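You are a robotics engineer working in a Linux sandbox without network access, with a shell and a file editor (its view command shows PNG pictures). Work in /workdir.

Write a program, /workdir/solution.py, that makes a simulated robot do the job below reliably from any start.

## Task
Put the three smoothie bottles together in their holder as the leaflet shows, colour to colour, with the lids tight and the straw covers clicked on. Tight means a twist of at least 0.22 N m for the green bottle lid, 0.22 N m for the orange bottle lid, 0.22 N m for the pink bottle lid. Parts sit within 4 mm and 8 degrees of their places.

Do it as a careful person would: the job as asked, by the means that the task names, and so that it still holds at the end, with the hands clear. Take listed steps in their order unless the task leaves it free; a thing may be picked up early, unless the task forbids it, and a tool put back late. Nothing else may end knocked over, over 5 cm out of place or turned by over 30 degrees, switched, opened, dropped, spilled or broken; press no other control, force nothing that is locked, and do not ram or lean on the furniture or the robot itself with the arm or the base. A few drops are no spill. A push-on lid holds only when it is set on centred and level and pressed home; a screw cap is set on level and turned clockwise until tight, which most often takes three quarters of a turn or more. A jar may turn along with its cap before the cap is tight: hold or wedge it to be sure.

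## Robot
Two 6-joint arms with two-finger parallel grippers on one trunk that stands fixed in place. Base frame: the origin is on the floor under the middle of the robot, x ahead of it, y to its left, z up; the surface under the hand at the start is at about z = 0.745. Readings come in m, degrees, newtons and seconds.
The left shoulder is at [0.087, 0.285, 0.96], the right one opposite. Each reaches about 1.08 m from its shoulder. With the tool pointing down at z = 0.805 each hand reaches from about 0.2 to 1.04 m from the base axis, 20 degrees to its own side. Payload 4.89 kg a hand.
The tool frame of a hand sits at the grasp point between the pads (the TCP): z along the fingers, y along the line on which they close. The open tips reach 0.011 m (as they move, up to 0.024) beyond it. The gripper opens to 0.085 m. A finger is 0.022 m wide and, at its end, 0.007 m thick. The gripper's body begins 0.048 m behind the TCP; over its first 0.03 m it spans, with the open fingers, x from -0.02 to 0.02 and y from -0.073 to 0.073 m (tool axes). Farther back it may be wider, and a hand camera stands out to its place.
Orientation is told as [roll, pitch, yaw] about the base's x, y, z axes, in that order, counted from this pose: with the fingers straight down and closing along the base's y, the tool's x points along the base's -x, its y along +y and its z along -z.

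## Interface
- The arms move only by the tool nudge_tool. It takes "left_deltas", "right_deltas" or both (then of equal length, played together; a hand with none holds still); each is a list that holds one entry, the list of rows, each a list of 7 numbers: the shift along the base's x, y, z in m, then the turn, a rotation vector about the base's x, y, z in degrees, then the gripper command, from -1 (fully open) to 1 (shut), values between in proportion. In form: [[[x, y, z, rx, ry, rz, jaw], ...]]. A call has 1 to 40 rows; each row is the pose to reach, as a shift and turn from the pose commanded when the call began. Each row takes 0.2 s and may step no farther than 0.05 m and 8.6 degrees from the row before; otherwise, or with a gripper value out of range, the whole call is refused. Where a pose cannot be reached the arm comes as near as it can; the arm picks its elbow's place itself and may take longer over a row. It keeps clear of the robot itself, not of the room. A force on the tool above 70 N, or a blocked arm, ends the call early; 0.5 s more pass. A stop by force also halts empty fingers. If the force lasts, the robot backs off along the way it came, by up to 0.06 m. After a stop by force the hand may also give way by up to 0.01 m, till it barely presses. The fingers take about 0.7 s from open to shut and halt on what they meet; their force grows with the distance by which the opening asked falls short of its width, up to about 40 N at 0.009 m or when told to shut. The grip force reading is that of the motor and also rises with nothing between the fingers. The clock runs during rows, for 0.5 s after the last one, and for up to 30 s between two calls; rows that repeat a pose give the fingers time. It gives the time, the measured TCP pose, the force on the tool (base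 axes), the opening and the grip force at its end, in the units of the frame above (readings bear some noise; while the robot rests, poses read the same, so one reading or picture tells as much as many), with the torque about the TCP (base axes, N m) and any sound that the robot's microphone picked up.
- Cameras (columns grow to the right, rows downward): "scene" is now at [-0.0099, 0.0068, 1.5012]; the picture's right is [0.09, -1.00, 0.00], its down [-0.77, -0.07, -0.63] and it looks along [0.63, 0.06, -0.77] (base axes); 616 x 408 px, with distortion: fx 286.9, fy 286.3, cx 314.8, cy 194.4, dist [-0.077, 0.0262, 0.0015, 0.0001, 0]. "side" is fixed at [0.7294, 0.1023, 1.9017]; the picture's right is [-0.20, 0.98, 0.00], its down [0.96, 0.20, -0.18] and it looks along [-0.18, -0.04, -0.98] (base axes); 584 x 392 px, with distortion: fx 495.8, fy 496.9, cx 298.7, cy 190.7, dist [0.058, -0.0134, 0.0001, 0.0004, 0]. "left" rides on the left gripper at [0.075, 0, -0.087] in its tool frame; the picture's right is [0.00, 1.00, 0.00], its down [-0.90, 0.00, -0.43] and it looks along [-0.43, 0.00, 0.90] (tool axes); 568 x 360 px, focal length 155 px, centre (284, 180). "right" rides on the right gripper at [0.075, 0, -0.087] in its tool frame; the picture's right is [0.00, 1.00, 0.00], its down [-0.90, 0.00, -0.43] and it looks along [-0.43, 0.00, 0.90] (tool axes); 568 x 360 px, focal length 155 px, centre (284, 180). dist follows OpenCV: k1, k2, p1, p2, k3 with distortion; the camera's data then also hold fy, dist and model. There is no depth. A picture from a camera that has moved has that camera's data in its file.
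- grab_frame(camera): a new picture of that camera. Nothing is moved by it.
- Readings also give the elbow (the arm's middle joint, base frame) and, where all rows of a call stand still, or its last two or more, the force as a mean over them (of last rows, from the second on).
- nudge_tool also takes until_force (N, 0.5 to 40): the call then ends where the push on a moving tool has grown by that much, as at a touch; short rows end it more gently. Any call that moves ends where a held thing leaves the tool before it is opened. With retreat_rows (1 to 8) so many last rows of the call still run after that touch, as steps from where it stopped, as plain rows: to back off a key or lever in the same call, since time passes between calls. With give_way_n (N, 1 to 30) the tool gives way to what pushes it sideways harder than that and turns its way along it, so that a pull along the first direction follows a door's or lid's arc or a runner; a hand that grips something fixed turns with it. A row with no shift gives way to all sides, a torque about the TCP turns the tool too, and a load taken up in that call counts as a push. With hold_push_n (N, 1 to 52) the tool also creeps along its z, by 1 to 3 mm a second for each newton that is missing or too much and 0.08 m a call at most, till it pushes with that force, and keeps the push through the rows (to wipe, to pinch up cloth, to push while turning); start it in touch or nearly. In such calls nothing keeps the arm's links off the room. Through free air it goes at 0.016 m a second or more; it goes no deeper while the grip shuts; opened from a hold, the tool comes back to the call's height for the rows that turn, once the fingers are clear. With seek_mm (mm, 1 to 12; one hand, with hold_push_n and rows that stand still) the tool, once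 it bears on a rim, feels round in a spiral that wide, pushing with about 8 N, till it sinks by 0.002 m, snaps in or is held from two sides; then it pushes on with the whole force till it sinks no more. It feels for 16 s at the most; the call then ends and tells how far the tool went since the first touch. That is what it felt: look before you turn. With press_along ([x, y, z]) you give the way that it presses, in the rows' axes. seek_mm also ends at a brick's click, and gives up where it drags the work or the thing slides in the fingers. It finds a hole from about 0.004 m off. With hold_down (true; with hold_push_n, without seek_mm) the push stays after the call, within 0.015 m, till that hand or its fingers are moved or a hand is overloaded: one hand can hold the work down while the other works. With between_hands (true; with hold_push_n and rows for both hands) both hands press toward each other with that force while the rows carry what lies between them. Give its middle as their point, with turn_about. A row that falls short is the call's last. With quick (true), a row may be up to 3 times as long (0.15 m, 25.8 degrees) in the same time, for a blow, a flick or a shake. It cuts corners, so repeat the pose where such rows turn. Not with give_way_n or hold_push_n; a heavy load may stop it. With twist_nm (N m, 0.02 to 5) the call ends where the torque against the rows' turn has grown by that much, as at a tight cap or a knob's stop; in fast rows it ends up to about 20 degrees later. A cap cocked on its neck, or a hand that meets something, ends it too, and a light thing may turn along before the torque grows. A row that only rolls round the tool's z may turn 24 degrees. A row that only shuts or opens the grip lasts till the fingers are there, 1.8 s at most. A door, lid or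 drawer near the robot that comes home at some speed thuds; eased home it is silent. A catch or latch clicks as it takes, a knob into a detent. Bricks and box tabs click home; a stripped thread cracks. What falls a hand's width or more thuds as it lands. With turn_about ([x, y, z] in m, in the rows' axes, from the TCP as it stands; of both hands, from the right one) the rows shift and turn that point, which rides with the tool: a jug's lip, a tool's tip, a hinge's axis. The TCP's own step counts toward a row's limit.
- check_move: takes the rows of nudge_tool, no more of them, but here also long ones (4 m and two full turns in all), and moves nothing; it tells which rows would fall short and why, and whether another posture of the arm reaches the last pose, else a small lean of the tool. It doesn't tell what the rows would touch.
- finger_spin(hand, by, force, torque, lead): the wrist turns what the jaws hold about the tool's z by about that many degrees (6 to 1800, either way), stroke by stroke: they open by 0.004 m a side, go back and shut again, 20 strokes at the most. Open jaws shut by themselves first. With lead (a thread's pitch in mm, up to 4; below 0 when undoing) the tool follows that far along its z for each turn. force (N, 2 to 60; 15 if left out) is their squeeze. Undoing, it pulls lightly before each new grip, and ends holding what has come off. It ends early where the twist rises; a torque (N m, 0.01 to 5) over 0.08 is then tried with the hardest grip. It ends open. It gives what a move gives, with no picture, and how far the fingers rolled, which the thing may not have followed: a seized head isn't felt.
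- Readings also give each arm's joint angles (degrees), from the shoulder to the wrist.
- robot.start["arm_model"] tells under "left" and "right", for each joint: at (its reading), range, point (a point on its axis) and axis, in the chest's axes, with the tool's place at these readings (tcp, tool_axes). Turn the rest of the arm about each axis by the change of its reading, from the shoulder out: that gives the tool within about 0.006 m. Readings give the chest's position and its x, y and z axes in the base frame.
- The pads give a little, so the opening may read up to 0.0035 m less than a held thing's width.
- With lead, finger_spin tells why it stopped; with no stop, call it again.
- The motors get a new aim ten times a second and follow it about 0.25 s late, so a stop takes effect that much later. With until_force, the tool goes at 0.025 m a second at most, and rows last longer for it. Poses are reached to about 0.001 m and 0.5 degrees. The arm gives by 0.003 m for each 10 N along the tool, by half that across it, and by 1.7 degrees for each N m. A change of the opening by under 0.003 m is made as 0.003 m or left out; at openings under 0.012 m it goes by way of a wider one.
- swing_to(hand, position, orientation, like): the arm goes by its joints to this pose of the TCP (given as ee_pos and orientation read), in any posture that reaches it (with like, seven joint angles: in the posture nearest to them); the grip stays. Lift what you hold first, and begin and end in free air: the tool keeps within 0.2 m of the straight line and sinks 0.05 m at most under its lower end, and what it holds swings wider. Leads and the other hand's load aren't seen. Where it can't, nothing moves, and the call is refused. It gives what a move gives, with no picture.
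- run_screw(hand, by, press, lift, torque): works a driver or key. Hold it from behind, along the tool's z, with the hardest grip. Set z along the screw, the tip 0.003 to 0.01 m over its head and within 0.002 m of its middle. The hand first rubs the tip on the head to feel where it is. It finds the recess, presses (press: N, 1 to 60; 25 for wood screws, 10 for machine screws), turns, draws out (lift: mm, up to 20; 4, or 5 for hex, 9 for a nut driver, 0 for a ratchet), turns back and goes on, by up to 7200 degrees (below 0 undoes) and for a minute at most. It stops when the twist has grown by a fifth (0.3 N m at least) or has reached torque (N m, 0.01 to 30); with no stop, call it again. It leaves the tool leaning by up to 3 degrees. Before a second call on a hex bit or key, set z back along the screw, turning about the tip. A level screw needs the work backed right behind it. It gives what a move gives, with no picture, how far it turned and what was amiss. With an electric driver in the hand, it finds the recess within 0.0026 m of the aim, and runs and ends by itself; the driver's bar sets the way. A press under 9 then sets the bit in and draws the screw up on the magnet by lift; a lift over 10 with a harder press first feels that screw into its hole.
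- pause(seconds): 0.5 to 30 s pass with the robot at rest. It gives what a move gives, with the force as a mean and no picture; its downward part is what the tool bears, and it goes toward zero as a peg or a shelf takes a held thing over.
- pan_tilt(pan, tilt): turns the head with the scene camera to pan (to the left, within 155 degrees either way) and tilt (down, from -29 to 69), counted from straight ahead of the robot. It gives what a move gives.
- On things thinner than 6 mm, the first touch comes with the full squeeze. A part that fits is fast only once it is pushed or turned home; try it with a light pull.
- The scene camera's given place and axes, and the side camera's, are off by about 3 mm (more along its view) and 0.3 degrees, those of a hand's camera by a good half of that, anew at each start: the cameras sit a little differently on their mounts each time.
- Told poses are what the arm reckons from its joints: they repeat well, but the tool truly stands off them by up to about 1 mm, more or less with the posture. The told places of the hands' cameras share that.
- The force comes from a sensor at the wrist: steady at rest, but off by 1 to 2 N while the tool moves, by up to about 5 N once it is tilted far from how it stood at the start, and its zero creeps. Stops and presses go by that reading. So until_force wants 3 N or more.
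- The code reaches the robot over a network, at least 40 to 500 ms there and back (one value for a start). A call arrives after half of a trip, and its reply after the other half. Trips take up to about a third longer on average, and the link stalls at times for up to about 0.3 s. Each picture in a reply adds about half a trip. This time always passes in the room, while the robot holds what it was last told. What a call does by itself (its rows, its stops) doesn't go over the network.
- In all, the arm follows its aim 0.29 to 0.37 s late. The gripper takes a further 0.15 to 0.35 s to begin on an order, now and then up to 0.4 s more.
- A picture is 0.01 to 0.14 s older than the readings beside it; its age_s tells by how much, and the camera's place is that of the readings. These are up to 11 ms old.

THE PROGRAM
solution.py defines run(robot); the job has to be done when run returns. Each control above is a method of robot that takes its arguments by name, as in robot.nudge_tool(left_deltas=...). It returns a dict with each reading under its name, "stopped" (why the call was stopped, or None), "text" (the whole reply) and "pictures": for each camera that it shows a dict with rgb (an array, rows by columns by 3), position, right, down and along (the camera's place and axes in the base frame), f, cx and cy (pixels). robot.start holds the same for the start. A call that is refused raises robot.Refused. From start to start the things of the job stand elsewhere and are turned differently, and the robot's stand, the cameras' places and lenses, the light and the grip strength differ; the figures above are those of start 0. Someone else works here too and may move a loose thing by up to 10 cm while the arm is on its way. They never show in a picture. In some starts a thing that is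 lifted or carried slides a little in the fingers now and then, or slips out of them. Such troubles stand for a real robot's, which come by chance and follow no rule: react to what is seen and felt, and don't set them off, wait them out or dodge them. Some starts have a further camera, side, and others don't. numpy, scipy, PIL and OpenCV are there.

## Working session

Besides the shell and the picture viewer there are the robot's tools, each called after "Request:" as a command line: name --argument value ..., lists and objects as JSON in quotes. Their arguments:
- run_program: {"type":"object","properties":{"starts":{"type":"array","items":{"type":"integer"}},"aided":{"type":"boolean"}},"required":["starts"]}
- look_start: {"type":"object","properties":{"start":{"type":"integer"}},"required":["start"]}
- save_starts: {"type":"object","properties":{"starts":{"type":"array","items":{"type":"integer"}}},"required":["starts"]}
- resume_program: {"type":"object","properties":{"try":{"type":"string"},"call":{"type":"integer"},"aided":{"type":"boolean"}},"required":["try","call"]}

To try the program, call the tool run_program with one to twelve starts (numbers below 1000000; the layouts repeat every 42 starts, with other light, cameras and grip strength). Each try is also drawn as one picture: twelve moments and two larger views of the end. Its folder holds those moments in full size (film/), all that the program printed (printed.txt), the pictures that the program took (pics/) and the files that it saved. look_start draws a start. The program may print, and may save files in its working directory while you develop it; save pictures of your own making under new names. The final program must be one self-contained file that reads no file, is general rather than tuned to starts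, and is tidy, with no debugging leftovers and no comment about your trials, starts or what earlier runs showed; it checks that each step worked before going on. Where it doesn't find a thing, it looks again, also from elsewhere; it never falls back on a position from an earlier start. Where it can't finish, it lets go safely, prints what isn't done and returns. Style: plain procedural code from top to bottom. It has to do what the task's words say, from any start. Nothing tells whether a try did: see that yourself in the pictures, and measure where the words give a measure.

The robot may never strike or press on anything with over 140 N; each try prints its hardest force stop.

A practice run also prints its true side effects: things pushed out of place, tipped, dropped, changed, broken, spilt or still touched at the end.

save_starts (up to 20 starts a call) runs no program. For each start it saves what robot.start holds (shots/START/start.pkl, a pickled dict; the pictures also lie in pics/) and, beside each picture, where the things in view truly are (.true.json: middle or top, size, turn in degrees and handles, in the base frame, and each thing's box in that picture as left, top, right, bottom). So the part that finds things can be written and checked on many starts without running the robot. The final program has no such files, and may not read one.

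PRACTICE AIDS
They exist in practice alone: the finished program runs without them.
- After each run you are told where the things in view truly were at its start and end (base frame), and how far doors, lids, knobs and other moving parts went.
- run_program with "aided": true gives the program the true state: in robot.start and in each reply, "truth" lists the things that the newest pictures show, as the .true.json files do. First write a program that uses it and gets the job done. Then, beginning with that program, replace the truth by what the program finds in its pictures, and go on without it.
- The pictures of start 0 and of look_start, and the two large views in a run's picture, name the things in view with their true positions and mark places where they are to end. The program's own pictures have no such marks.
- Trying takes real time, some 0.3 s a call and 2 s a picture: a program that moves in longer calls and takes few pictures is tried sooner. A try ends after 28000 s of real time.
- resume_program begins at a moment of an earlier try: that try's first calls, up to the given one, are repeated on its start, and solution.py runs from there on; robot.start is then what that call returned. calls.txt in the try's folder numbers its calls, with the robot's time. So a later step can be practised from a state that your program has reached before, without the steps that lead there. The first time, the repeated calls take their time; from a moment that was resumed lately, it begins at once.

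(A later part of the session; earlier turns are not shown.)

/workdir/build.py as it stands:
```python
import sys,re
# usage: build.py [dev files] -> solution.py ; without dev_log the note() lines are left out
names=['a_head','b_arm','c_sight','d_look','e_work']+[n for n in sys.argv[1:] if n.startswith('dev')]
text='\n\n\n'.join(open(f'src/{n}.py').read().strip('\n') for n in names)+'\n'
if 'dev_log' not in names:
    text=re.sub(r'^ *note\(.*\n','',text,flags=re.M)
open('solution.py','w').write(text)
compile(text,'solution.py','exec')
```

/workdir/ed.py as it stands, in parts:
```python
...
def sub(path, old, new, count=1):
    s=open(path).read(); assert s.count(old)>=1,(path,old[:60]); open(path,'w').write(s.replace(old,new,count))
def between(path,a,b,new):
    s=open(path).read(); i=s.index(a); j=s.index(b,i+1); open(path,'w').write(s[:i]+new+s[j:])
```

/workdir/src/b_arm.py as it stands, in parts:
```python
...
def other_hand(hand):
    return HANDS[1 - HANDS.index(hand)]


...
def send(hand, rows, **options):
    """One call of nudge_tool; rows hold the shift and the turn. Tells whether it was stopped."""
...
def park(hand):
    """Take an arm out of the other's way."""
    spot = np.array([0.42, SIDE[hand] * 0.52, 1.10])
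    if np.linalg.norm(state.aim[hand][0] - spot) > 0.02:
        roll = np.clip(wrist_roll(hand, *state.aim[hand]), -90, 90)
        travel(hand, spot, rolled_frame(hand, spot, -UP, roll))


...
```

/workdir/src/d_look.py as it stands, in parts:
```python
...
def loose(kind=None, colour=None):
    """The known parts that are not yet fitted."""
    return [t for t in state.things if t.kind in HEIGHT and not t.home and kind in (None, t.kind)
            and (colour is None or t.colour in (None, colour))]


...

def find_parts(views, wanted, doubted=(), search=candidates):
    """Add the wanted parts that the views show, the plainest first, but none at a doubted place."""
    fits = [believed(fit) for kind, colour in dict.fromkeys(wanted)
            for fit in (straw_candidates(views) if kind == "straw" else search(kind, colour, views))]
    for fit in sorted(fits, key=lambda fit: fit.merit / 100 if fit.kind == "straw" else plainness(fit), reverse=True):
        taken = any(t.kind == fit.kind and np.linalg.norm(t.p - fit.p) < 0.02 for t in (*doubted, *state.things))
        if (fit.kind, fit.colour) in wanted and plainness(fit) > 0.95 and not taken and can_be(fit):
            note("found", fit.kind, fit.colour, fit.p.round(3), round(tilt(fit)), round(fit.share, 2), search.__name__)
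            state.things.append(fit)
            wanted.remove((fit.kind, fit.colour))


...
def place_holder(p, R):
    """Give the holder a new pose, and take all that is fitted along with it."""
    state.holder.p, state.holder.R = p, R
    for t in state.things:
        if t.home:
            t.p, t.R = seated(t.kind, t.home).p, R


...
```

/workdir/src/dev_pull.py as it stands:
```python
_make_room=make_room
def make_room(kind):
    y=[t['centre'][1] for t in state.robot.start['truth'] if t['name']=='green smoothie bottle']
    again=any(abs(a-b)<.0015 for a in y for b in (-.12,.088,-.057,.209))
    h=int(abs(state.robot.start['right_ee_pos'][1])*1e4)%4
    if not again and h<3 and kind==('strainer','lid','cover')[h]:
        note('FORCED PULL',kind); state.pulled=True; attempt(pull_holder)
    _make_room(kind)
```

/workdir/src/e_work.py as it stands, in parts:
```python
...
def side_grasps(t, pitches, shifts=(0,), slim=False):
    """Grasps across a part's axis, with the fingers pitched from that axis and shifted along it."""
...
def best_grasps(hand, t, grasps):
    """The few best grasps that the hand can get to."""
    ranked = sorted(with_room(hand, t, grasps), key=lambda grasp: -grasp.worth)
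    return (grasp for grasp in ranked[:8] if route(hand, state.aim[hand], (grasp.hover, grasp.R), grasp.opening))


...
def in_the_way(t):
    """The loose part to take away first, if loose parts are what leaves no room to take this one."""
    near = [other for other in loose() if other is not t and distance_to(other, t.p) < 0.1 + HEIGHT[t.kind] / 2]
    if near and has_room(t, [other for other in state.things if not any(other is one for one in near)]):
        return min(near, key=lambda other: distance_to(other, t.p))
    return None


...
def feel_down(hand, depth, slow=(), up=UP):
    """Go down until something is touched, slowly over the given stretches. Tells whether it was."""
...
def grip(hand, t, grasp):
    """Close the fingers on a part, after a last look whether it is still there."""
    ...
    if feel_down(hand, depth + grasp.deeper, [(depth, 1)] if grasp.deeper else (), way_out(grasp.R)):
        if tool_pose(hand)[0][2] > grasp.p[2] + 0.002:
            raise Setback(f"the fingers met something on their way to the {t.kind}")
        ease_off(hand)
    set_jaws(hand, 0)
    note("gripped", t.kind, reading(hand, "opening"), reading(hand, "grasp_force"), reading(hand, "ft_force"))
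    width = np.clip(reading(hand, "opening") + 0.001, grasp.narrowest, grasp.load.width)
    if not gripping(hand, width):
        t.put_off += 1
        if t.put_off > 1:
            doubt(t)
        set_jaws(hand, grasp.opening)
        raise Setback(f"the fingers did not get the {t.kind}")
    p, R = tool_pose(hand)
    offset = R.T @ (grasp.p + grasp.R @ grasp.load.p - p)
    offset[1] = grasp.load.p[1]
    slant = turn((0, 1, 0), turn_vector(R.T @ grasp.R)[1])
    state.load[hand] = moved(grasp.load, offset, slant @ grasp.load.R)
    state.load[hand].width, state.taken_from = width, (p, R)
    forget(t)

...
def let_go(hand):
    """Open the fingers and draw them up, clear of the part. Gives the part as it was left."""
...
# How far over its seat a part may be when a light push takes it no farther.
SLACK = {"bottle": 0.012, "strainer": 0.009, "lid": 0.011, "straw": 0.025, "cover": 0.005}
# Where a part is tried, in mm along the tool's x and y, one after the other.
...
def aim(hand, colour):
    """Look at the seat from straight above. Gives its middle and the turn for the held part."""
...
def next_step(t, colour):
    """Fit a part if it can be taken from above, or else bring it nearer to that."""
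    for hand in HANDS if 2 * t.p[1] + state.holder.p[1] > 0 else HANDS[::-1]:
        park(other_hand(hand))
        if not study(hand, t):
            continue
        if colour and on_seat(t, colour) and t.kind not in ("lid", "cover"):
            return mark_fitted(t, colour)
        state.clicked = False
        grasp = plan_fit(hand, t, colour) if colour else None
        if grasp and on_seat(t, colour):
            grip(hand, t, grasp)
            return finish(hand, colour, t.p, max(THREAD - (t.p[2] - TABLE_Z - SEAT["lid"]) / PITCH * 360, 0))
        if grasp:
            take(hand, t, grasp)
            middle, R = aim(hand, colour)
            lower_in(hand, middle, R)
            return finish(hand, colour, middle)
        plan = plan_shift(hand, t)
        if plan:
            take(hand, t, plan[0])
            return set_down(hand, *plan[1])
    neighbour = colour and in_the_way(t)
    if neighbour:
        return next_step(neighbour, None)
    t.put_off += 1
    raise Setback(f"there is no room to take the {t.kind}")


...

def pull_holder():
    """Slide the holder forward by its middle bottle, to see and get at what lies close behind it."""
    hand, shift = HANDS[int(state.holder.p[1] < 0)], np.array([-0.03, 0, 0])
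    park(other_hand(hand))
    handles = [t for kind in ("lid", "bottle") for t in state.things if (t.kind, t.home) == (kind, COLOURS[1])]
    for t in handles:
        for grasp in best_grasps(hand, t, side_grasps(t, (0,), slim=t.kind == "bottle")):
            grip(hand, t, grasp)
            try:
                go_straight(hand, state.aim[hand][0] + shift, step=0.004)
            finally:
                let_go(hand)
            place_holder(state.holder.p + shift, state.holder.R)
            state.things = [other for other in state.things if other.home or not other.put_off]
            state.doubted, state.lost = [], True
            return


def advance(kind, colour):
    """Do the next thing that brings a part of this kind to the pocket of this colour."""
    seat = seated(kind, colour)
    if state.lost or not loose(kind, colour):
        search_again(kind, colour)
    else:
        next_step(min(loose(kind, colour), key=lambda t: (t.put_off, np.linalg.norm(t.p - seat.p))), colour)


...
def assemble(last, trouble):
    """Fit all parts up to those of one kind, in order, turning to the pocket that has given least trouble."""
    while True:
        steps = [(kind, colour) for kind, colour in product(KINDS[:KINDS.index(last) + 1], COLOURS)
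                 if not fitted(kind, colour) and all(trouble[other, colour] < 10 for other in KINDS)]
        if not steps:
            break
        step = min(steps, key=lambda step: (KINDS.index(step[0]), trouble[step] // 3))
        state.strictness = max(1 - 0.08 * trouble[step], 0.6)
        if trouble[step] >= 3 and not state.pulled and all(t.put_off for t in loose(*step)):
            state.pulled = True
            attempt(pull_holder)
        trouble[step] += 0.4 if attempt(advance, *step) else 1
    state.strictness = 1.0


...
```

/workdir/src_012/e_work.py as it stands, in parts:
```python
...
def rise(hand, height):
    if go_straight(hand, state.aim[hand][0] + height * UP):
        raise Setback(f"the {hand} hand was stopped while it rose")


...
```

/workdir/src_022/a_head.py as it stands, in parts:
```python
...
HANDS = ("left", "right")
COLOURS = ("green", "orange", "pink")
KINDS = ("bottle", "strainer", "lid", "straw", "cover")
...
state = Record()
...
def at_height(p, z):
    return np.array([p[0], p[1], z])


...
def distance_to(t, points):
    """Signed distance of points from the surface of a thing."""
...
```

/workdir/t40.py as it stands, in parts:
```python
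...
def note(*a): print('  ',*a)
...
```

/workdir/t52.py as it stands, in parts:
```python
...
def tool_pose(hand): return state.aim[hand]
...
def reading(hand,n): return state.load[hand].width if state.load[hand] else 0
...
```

```bash
cd /workdir && cat > /tmp/e1.py <<'EOF'
exec(open('/workdir/ed.py').read())
sub(W,'SLACK = {"bottle": 0.012,','SLACK = {"bottle": 0.018,')
sub(W,'''    neighbour = colour and in_the_way(t)
    if neighbour:
        return next_step(neighbour, None)
    t.put_off += 1
''','''    t.put_off += 1
    neighbour = colour and in_the_way(t)
    if neighbour:
        return next_step(neighbour, None)
''')
between(W,'def pull_holder():','def advance(kind, colour):','''def stuck_behind_holder(parts):
    """Whether none of these parts could be taken so far, and the one that is wanted may lie behind the holder."""
    behind = [t for t in parts if 0 < t.p[0] - state.holder.p[0] < 0.14]
    return all(t.put_off for t in parts) and (behind or not parts)


def pull_holder():
    """Slide the holder forward by its middle bottle, to see and get at what lies close behind it."""
    hand, shift = HANDS[int(state.holder.p[1] < 0)], np.array([-0.03, 0, 0])
    park(other_hand(hand))
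    handles = [t for kind in ("lid", "bottle") for t in state.things if (t.kind, t.home) == (kind, COLOURS[1])]
    for t in handles:
        for grasp in best_grasps(hand, t, side_grasps(t, (0,), slim=t.kind == "bottle")):
            grip(hand, t, grasp)
            state.doubted, state.lost = [], True
            try:
                rise(hand, 0.006)
                send(hand, [(*(share * shift), 0, 0, 0) for share in (0.4, 0.8, 1.2, 1.2, 1)], until_force=15)
                state.aim[hand] = tool_pose(hand)
                note("pulled", state.aim[hand][0] - grasp.p, state.reply["stopped"], reading(hand, "ft_force"), reading(hand, "ft_torque"))
                feel_down(hand, 0.007)
            finally:
                left = let_go(hand)
            place_holder(at_height(left.p, state.holder.p[2]), state.holder.R)
            state.things = [other for other in state.things if other.home or not other.put_off]
            return


''')
sub(W,'all(trouble[other, colour] < 10 for other in KINDS)]','all(trouble[other, colour] < 13 for other in KINDS)]')
sub(W,'if trouble[step] >= 3 and not state.pulled and all(t.put_off for t in loose(*step)):','if trouble[step] >= 3 and not state.pulled and stuck_behind_holder(loose(*step)):')
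sub(D,'''def find_parts(views, wanted,''','''def one_and_the_same(t, fit):
    """Whether a fit lies where a known part does. That of a straw may be well off along its axis."""
    apart = distance_to(t, fit.p) + 0.008 if t.kind == "straw" else np.linalg.norm(t.p - fit.p)
    return t.kind == fit.kind and apart < 0.02


def find_parts(views, wanted,''')
sub(D,'taken = any(t.kind == fit.kind and np.linalg.norm(t.p - fit.p) < 0.02 for t in (*doubted, *state.things))','taken = any(one_and_the_same(t, fit) for t in (*doubted, *state.things))')
EOF
cat ed.py; python /tmp/e1.py && sed -n '/^def stuck_behind/,/^def attempt/p' src/e_work.py; cat src/c_sight.py
```

```text
B,C,D,W,A='src/b_arm.py','src/c_sight.py','src/d_look.py','src/e_work.py','src/a_head.py'
def sub(path, old, new, count=1):
    s=open(path).read(); assert s.count(old)>=1,(path,old[:60]); open(path,'w').write(s.replace(old,new,count))
def between(path,a,b,new):
    s=open(path).read(); i=s.index(a); j=s.index(b,i+1); open(path,'w').write(s[:i]+new+s[j:])
def stuck_behind_holder(parts):
    """Whether none of these parts could be taken so far, and the one that is wanted may lie behind the holder."""
    behind = [t for t in parts if 0 < t.p[0] - state.holder.p[0] < 0.14]
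    return all(t.put_off for t in parts) and (behind or not parts)


def pull_holder():
    """Slide the holder forward by its middle bottle, to see and get at what lies close behind it."""
    hand, shift = HANDS[int(state.holder.p[1] < 0)], np.array([-0.03, 0, 0])
    park(other_hand(hand))
    handles = [t for kind in ("lid", "bottle") for t in state.things if (t.kind, t.home) == (kind, COLOURS[1])]
    for t in handles:
        for grasp in best_grasps(hand, t, side_grasps(t, (0,), slim=t.kind == "bottle")):
            grip(hand, t, grasp)
            state.doubted, state.lost = [], True
            try:
                rise(hand, 0.006)
                send(hand, [(*(share * shift), 0, 0, 0) for share in (0.4, 0.8, 1.2, 1.2, 1)], until_force=15)
                state.aim[hand] = tool_pose(hand)
                note("pulled", state.aim[hand][0] - grasp.p, state.reply["stopped"], reading(hand, "ft_force"), reading(hand, "ft_torque"))
                feel_down(hand, 0.007)
            finally:
                left = let_go(hand)
            place_holder(at_height(left.p, state.holder.p[2]), state.holder.R)
            state.things = [other for other in state.things if other.home or not other.put_off]
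            return


def advance(kind, colour):
    """Do the next thing that brings a part of this kind to the pocket of this colour."""
    seat = seated(kind, colour)
    if state.lost or not loose(kind, colour):
        search_again(kind, colour)
    else:
        next_step(min(loose(kind, colour), key=lambda t: (t.put_off, np.linalg.norm(t.p - seat.p))), colour)


def attempt(step, *arguments):
# ---------------------------------------------------------------- seeing

SHADES = ("green", "orange", "pink", "pale", "blue", "steel", "streak", "dark", "light")
STANCES = {"bottle": (0, 90), "strainer": (0, 79, 180), "lid": (0, 90, 145, 180), "cover": (0, 90, 180)}
MARK = {"bottle": 0.011, "strainer": 0.004, "lid": -0.005, "straw": 0.0, "cover": 0.0}  # middle of the coloured part
COMPASS = np.array([level(a)[:2] for a in np.arange(16) * 22.5 + 5], np.float32)


def ring(half, z, corner=None, x=0, y=0):
    points = cross_section(half, half if corner is None else corner, 20) + (x, y)
    return np.column_stack([points, np.full(20, z)])


def corners(xs, ys, zs):
    return np.array([(x, y, z) for x in xs for y in ys for z in zs], float)


def outlines_of(kind, colour):
    """What a thing looks like: convex shapes (mm), each with its shade, weight and the way it faces.

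    For the holder, colour tells instead which face shows at each of its pockets.
    """
    flat = np.zeros(3)
    if kind == "bottle":
        band = corners((26.5,), (-25, 25), (-6, 28))
        return [*[(band @ turn(UP, a).T, colour, 1, level(a)) for a in (0, 90, 180, 270)],
                (np.vstack([ring(27, -61, 8), ring(27, 32, 8)]), "pale", 0.7, flat),
                (np.vstack([ring(22, 44), ring(21, 62)]), "pale", 0.7, flat),
                (ring(18, 62), "dark", 0.7, UP)]
    if kind == "strainer":
        flange, basket = np.vstack([ring(21.2, 7), ring(21.2, 15)]), np.vstack([ring(17, -15), ring(17, 7)])
        return [(flange, "pale", 0.7, flat), (flange, "light", 0.5, flat), (basket, "pale", 0.5, flat),
                (basket, "light", 0.3, flat), (ring(14.2, 15), "dark", 1.5, UP), (ring(5.3, -15), "dark", 1.5, -UP)]
    if kind == "lid":
        return [(np.vstack([ring(26, -18), ring(26, 6.5)]), colour, 1, flat),
                (np.vstack([ring(9, 6.5), ring(9, 18)]), colour, 0.3, flat),
                (ring(5.5, 18), "dark", 2, UP), (ring(22, -18), "dark", 0.5, -UP)]
    if kind == "cover":
        return [(np.vstack([ring(13.5, -22), ring(13.5, 17), ring(9, 22)]), colour, 1, flat),
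                (ring(12, -22), "dark", 1, -UP)]
    if kind == "straw":
        return [(np.vstack([ring(4, -84), ring(4, 84)]), "dark", 1, flat), (ring(3.5, 84), "dark", 3, UP)]
    if kind == "fallen straw":
        return [(np.vstack([ring(4, z), ring(4, z + 42)]), "steel", 1, flat) for z in (-84, -42, 0, 42)]
    if kind == "stand":
        straw = outlines_of("straw", None)
        return [(points + 1000 * place, *rest) for place in STRAW_PLACES for points, *rest in straw]
    if kind == "straw end":
        return [(np.vstack([ring(4, -10), ring(4, 12)]), "dark", 1, flat), (ring(3.5, 12), "dark", 3, UP)]
    if kind == "neck":
        return [(ring(22.4, 0), "light", 1, UP), (ring(17.7, 0), "dark", 1, UP)]
    if kind == "flange":
        return [(ring(21.4, 0), "light", 1, UP), (ring(14.2, 0), "dark", 1, UP)]
    if kind == "pocket":
        return [(corners((-28.3, 28.3), (-28.3, 28.3), (0,)), "dark", 0.6, UP)]
    if kind == "holder":
        shapes = [(corners((-38.5, 38.5), (-124, 124), (-25, 25)), "blue", 0.3, flat)]
        for (name, place), face in zip(POCKETS.items(), colour):
            shapes.append((corners((-38, -29.5), (-24.5, 24.5), (25,)) + 1000 * place, name, 1, UP))
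            middle = 1000 * at_height(place, SEAT[face] - SEAT["holder"])
            shapes += [(points + middle, *rest) for points, *rest in outlines_of(face, name)]
        return shapes
    return [(np.vstack([corners((-96,), (-210, 210), (-132,)), corners((0,), (-210, 210), (132,))]), "pale", 1, flat)]


@lru_cache(maxsize=None)
def looks(kind, colour):
    """The outlines of a thing as arrays."""
    points, shades, weights, facings = zip(*outlines_of(kind, colour))
    count = max(20, *map(len, points))
    return Record(points=np.array([np.resize(p, (count, 3)) / 1000 for p in points], np.float32),
                  layers=np.array([SHADES.index(shade) for shade in shades]),
                  weights=np.array(weights), facings=np.array(facings))


def project(view, points):
    local = (points - view.p) @ view.R
    return view.centre + view.f * local[..., :2] / np.maximum(local[..., 2:], 0.01)


def sample(view, layer, pixels):
    """The shades at these pixels; not a number where nothing can be seen."""
    rows, columns = view.size
    x = np.clip(pixels[..., 0], 0, columns - 1).astype(np.float32)
    y = (np.clip(pixels[..., 1], 0, rows - 1) + layer * rows).astype(np.float32)
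    flat = x.shape[0], -1
    return cv2.remap(view.shades, x.reshape(flat), y.reshape(flat), cv2.INTER_LINEAR).reshape(x.shape)


def covered(view, shapes):
    """The pixels that convex shapes cover, each given by its corners."""
    mask = np.zeros(view.size, np.uint8)
    for shape in shapes:
        points = chain(shape[:, None], shape[None], 9, 0)[..., :3].reshape(-1, 3)
        points = points[(points - view.p) @ view.R[:, 2] > 0.01]
        if len(points):
            cv2.fillConvexPoly(mask, cv2.convexHull(np.round(project(view, points)).astype(np.int32)), 1)
    return mask > 0


def finger_mask(view, opening):
    """Where the gripper hides the room."""
    h, tip = opening / 2, tip_reach(opening)
    pad = corners((-0.012, 0.012), (h - 0.001, h + 0.009), (tip + 0.001, tip - 0.04))
    links = np.vstack([corners((-0.012, 0.016), (h + 0.002, h + 0.022), (tip - 0.042,)),
                       corners((0.018,), (0.008, 0.066), (-0.075, -0.10))])
    palm = corners((-0.004, 0.012), (0, 0.03), (-0.048, -0.10))
    return covered(view, [view.tool[0] + (shape * (1, side, 1)) @ view.tool[1].T
                          for shape in (pad, links, palm) for side in (-1, 1)])


def silhouette(view, t):
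    return covered(view, looks(t.kind, t.colour).points @ t.R.T + t.p)


def blanked(view, things, above=0.0):
    """The view without these things, or without as much of them as lies above a height."""
    boxes = [corners(*(box[:3] + np.outer((-1, 1), box[3:6])).T) @ t.R.T + t.p for t in things for box in t.boxes]
    hidden = covered(view, [np.maximum(box, (-np.inf, -np.inf, above)) for box in boxes if box[:, 2].max() > above])
    return Record(**{**vars(view), "shades": np.where(np.tile(hidden, (len(SHADES), 1)), np.nan, view.shades)})


def on_table(*but):
    return [t for t in state.things if t.kind not in ("robot", "wall", "board", *but)]


def fallen_straw(t):
    return t.kind == "straw" and tilt(t) > 35


def unhidden(t, views):
    """The views with those things blanked out that hide a part, or whose edges could pass for a straw."""
    points = surface_points(t)[::3] @ t.R.T + t.p
    things = on_table("stand") if t.kind == "straw" and not fallen_straw(t) else on_table()
    others = [other for other in things if other is not t and distance_to(other, t.p) > 0.005]
    for view in views:
        rays = chain(points, view.p, 40, 0)[:, 2:, :3]
        hiding = [other for other in others if distance_to(other, rays).min() < -0.002]
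        yield blanked(view, others if t.kind == "straw" else hiding)


def wood_tint(view, tint, hidden):
    """The tint that bare wood would have at each pixel."""
    rows, columns = np.indices(view.size)
    rays = np.dstack([columns - view.centre[0], rows - view.centre[1], np.full(view.size, view.f)]) @ view.R.T
    spots = view.p[:2] + rays[..., :2] * (view.p[2] - TABLE_Z) / np.maximum(-rays[..., 2:], 1e-3)
    table = ((spots > state.table[0]) & (spots < state.table[1])).all(-1) & ~hidden
    for t in state.things:
        if t.kind == "leaflet":
            table &= ~silhouette(view, t)
    warmth = tint.sum(-1)
    wood = table & (np.abs(tint[..., 0] - tint[..., 1] + 0.07) < 0.25)
    if wood.sum() > 4000:
        state.wood[view.hand] = np.median(tint[wood & (warmth > np.percentile(warmth[wood], 80) - 0.3)], axis=0)
    usual = state.wood[view.hand]
    wood &= np.abs(warmth - usual.sum()) < 0.3
    sums = cv2.blur(cv2.blur(np.dstack([tint * wood[..., None], wood]).astype(np.float32), (61, 61)), (41, 41))
    return (sums[..., :2] + 0.03 * usual) / (sums[..., 2:] + 0.03)


def ridges(layer):
    """How far thin lines stand out from what is round them."""
    return cv2.morphologyEx(layer, cv2.MORPH_TOPHAT, cv2.getStructuringElement(cv2.MORPH_ELLIPSE, (13, 13)))


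def make_view(hand, picture, tool, opening):
    """A picture as layers that tell how much each pixel is of each shade, judged against the wood."""
    view = Record(hand=hand, tool=tool, p=picture["position"] + tool[1] @ state.camera_shift[hand],
                  R=np.column_stack([picture["right"], picture["down"], picture["along"]]), f=picture["f"],
                  centre=np.array([picture["cx"], picture["cy"]]) - 0.5, size=picture["rgb"].shape[:2])
    hidden = finger_mask(view, opening)
    hidden[[0, -1]] = hidden[:, [0, -1]] = True
    rgb = cv2.GaussianBlur(picture["rgb"].astype(np.float32), (0, 0), 0.6)
    tint = -np.diff(np.log(rgb + 8), axis=-1)
    u, v = np.moveaxis(tint - wood_tint(view, tint, hidden | (rgb[..., 0] < 60)), -1, 0)
    glare = 0.15 * np.clip((rgb[..., 0] - 200) / 55, 0, 1)
    plain = np.clip((0.55 - np.abs(u - v)) / 0.25, 0, 1)
    lit = np.clip((rgb.max(-1) - 25) / 30, 0, 1)
    light = np.log(rgb.mean(-1) + 8) / 0.6
    layers = [(v - u - 0.25) / 0.55 * np.clip(-u / 0.25, 0, 1),
              (u + v + glare - 0.13) / 0.3 * np.clip((u + glare + 0.05) / 0.15, 0, 1) * np.clip(v / 0.1 + 1, 0, 1),
              (u - v - 0.2) / 0.45 * np.clip(u / 0.15 + 1, 0, 1),
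              (-u - v - 0.07) / 0.35 * plain * lit,
              (-u - v - 0.2) / 0.6 * plain,
              ridges(-tint.sum(-1)) / 0.4,
              ridges(-light) / 0.7]
    layers = np.array([*np.clip(layers, 0, 1), -light, light], np.float32)
    layers[:, hidden] = np.nan
    view.shades = layers.reshape(-1, view.size[1])
    return view


def match(t, p, R, views, reach):
    """For each of many poses of a thing, how long its outlines show in the views, and how long they are."""
    model = looks("fallen straw" if fallen_straw(t) else t.kind, t.colour)
    points = (model.points.reshape(-1, 3) @ R.swapaxes(1, 2) + p[:, None]).reshape(len(p), *model.points.shape)
    facings = model.facings @ R.swapaxes(1, 2)
    along = np.array([1 / 6, 1 / 2, 5 / 6], np.float32)[:, None]
    depth = np.array([0.6, 1.0, 1.4], np.float32)[:, None]
    shown = length = np.zeros(len(p))
    for view in views:
        pixels = project(view, points).astype(np.float32)
        hull = np.take_along_axis(pixels, (COMPASS @ pixels.swapaxes(2, 3)).argmax(-1)[..., None], 2)
        sides = np.roll(hull, -1, 2) - hull
        lengths = np.hypot(sides[..., 0], sides[..., 1])
        out = max(1.2, reach * view.f / np.linalg.norm(t.p - view.p)) * sides[..., ::-1] * (1, -1)
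        out = (out / (lengths[..., None] + 1e-6))[..., None, :] * depth
        on_edge = hull[..., None, :] + sides[..., None, :] * along
        layers = model.layers[:, None, None]
        step = np.clip(sample(view, layers, on_edge - out) - sample(view, layers, on_edge + out), -1, 1)
        toward = (facings * unit(view.p - points[:, :, :20].mean(2))).sum(-1)
        weights = model.weights * np.where(model.facings.any(1), np.clip(toward / 0.25, 0, 1), 1)
        weights = (weights[..., None] * lengths)[..., None] / 3
        shown = shown + np.nansum(step * weights, axis=(1, 2, 3))
        length = length + (np.isfinite(step) * weights).sum((1, 2, 3))
    return shown, length


def refine(t, views, shift, swing, rounds=12, axes=np.eye(3)):
    """Fit the pose of a thing to the views by a narrowing random search.

    shift and swing give the first spread along and about the three axes.
    """
    random = np.random.default_rng(0)
    p, R = t.p, t.R
    for scale in np.geomspace(1, 0.0005 / np.max(shift), rounds):
        steps = random.normal(size=(2, 32, 3)) * scale
        steps = np.concatenate([steps, -steps], 1)
        shifts, turns = (steps[0] * shift) @ axes.T, (steps[1] * swing) @ axes.T
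        turned = Rotation.from_rotvec(turns, degrees=True).as_matrix() @ R
        shown, length = match(t, p + shifts, turned, views, scale * np.max(shift))
        best = np.argsort(0.15 * length - shown)[:8]
        p, R = p + shifts[best].mean(0), turn(turns[best].mean(0), 1) @ R
    return judged(moved(t, p, R), views)


def judged(t, views):
    """The thing with its merit, for comparing fits to the same views, and the share of it that shows."""
    shown, length = match(t, *single(t.p, t.R), views, 0.002)
    t.merit, t.share = shown[0] - 0.15 * length[0], shown[0] / max(length[0], 30)
    return t


def floor_z(points):
    """The height of the table or the board under these points."""
    on_board = distance_to(state.board, points * (1, 1, 0) + (0, 0, state.board.p[2])) < 0
    return np.where(on_board, TABLE_Z + 0.012, TABLE_Z)


def rested(t):
    """The thing, lowered or raised till it rests on the table or the board."""
    points = surface_points(t) @ t.R.T + t.p
    return moved(t, t.p + UP * (floor_z(points) - points[:, 2]).max(), t.R)


def find_near(kind, colour, spot, views, spread, guesses=()):
    """The best fit of a part near a spot, in any of the ways that it may stand or lie, or as guessed."""
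    fits = [refine(t, views, 0.003, 5, 7) for t in guesses]
    for lean in STANCES[kind]:
        t = thing(kind, spot, turn((0, 1, 0), lean), colour)
        R = Rotation.from_rotvec(np.outer(np.linspace(0, 360, 160), UP), degrees=True).as_matrix() @ t.R
        p = rested(t).p + (RANDOM.normal(size=(160, 3)) * spread - R[:, :, 2] * MARK[kind]) * (1, 1, 0)
        shown, length = match(t, p, R, views, 0.008)
        for i in np.argsort(0.15 * length - shown)[:2]:
            fits.append(refine(moved(t, p[i], R[i]), views, (0.006, 0.006, 0.003), (0, 0, 12), 7))
    fits.sort(key=lambda t: -t.merit)
    best = fits[0]
    flipped = moved(best, best.p + 2 * MARK[kind] * best.R[:, 2], best.R * (1, -1, -1))
    return max((refine(t, views, 0.003, 7) for t in (*fits[:3], flipped)), key=lambda t: t.merit)


def find_straw_near(t, views):
    """The best fit of a straw. Where it ends is less sure than its line, but it can't reach into the table."""
    def worth(fit):
        return fit.merit - 10000 * max(rested(fit).p[2] - fit.p[2] - 0.004, 0)

    for shift, swing in ((0.003, 2), (0.002, 1)):
        slid = [judged(moved(t, t.p + along * t.R[:, 2], t.R), views) for along in np.arange(-0.08, 0.08, 0.004)]
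        t = refine(max(slid, key=worth), views, shift, (swing, swing, 0), axes=t.R)
    return t


def find_flat(t, views, spread, swing, reach):
    """The best fit of a large thing that stands level, somewhere round its given pose."""
    p = t.p + RANDOM.uniform(-1, 1, (2000, 3)) * spread
    R = Rotation.from_rotvec(np.outer(RANDOM.uniform(-swing, swing, 2000), UP), degrees=True).as_matrix() @ t.R
    shown, length = match(t, p, R, views, reach)
    fits = [refine(moved(t, p[i], R[i]), views, (0.7 * reach, 0.7 * reach, 0), (0, 0, 4))
            for i in np.argsort(0.15 * length - shown)[:6]]
    return max(fits, key=lambda fit: fit.merit)


def find_holder_near(guess, views, spread, swing):
    """The best fit of the holder. A fit that is off by one pocket is nearly as good, so these are compared."""
    fit = find_flat(guess, views, (spread, spread, 0), swing, 0.02)
    shifted = (moved(fit, fit.p + fit.R @ place, fit.R) for place in POCKETS.values())
    return max((refine(t, views, (0.004, 0.004, 0), (0, 0, 2)) for t in shifted), key=lambda t: t.merit)


def votes_for(shade, views, heights, reach):
    """A grid of points round the holder at these heights, and how well the views agree on a shade at each."""
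    low, high = np.clip([state.holder.p[:2] - reach, state.holder.p[:2] + reach], *state.table)
    zs, xs, ys = np.meshgrid(heights, *map(np.arange, low, high, (0.004, 0.004)), indexing="ij")
    points = np.stack([xs, ys, zs], -1)
    things = on_table("stand") if shade == "streak" else on_table()
    votes = []
    for z, plane in zip(heights, points):
        clear = (blanked(view, things, 0 if shade in ("steel", "streak") else z) for view in views)
        seen = np.array([sample(view, SHADES.index(shade), project(view, plane)) for view in clear])
        votes.append(np.nansum(seen, 0) / np.maximum(np.isfinite(seen).sum(0), 2))
    return points, np.array(votes) ** 2


def likely_spots(shade, views, heights, count, reach=1):
    """The places where most views agree on a patch of a shade."""
    points, votes = votes_for(shade, views, TABLE_Z + np.array(heights), reach)
    votes = ndimage.gaussian_filter(votes, (0.5, 3, 3)) - ndimage.gaussian_filter(votes, (0.5, 11, 11))
    peaks = (votes == ndimage.maximum_filter(votes, (5, 11, 11))) & (votes > 0.02)
    return points[peaks][np.argsort(-votes[peaks])[:count]]


def best_views(point, views, count):
    """The nearest views that show a point."""
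    showing = [view for view in views if np.isfinite(sample(view, 0, project(view, point[None, None]))).all()]
    return sorted(showing, key=lambda view: np.linalg.norm(view.p - point))[:count]


def candidates(kind, colour, views):
    """Fits of a part wherever the views hint at it on the table."""
    spots = [*likely_spots(colour or "pale", views, [0.022], 4 if colour else 10)]
    if kind == "bottle":
        spots += [*likely_spots(colour, views, [0.08], 3)]
    for spot in spots:
        near = [*unhidden(rested(thing(kind, spot)), best_views(spot, views, 5))]
        if len(near) >= 2:
            yield find_near(kind, colour, spot, near, 0.008)


def perched_candidates(kind, colour, views):
    """Fits of a part in any pose, wherever the views hint at it on or against the other things."""
    for spot in likely_spots(colour or "pale", views, np.arange(0.025, 0.21, 0.01), 8, 0.3):
        t = thing(kind, spot, colour=colour)
        near = [*unhidden(t, best_views(spot, views, 5))]
        if len(near) >= 2:
            R = Rotation.from_quat(RANDOM.normal(size=(1000, 4))).as_matrix()
            p = spot + RANDOM.normal(size=(1000, 3)) * 0.007 - R[:, :, 2] * MARK[kind]
            shown, length = match(t, p, R, near, 0.008)
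            fits = [refine(moved(t, p[i], R[i]), near, 0.006, 15) for i in np.argsort(0.15 * length - shown)[:5]]
            yield max(fits, key=lambda fit: fit.merit)


def likely_lines(shade, views, reach, leans):
    """Straws along the lines on which most views agree on a shade, leaning within these limits."""
    points, votes = votes_for(shade, views, TABLE_Z + np.arange(0.004, 0.22, 0.004), reach)
    cells = np.column_stack(np.unravel_index(np.argsort(-votes, axis=None)[:1500], votes.shape))
    for _ in range(4):
        middles = RANDOM.choice(cells, 20000)
        ways = unit(RANDOM.choice(cells, 20000) - middles + RANDOM.normal(size=middles.shape))
        ways *= np.copysign(1, ways[:, :1])
        lean = np.degrees(np.arccos(ways[:, 0]))
        lines = middles[:, None] + ways[:, None] * np.arange(-20, 21, 2)[:, None]
        sums = ndimage.map_coordinates(np.pad(votes, 1), lines.T + 1, order=1).sum(0)
        best = np.argmax(sums * (lean >= leans[0]) * (lean <= leans[1]))
        near = np.linalg.norm(cells[:, None] - lines[best], axis=-1).min(1) < 5
        cells = cells[~near] if (~near).sum() > 10 else cells
        axis = ways[best, [1, 2, 0]]
        yield thing("straw", points[tuple(middles[best])], frame(axis, level(heading(axis) + 90)))


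def straw_candidates(views):
    """Fits of a straw in the holes of the stand, and wherever the views hint at one that lies or leans."""
    for place in STRAW_PLACES:
        t = thing("straw", state.stand.p + state.stand.R @ place)
        yield refine(t, best_views(t.p, views, 4), (0.002, 0.002, 0), 0)
    for t in (*likely_lines("steel", views, 0.45, (35, 90)), *likely_lines("streak", views, 0.25, (0, 35))):
        yield find_straw_near(t, [*unhidden(t, best_views(t.p, views, 6))])
```

```bash
cd /workdir && sed -i "s/('strainer','lid','cover')\[h\]/('strainer','straw','cover')[h]/" src/dev_pull.py && python build.py dev_release dev_pull dev_log
```

```text
(no output)
```

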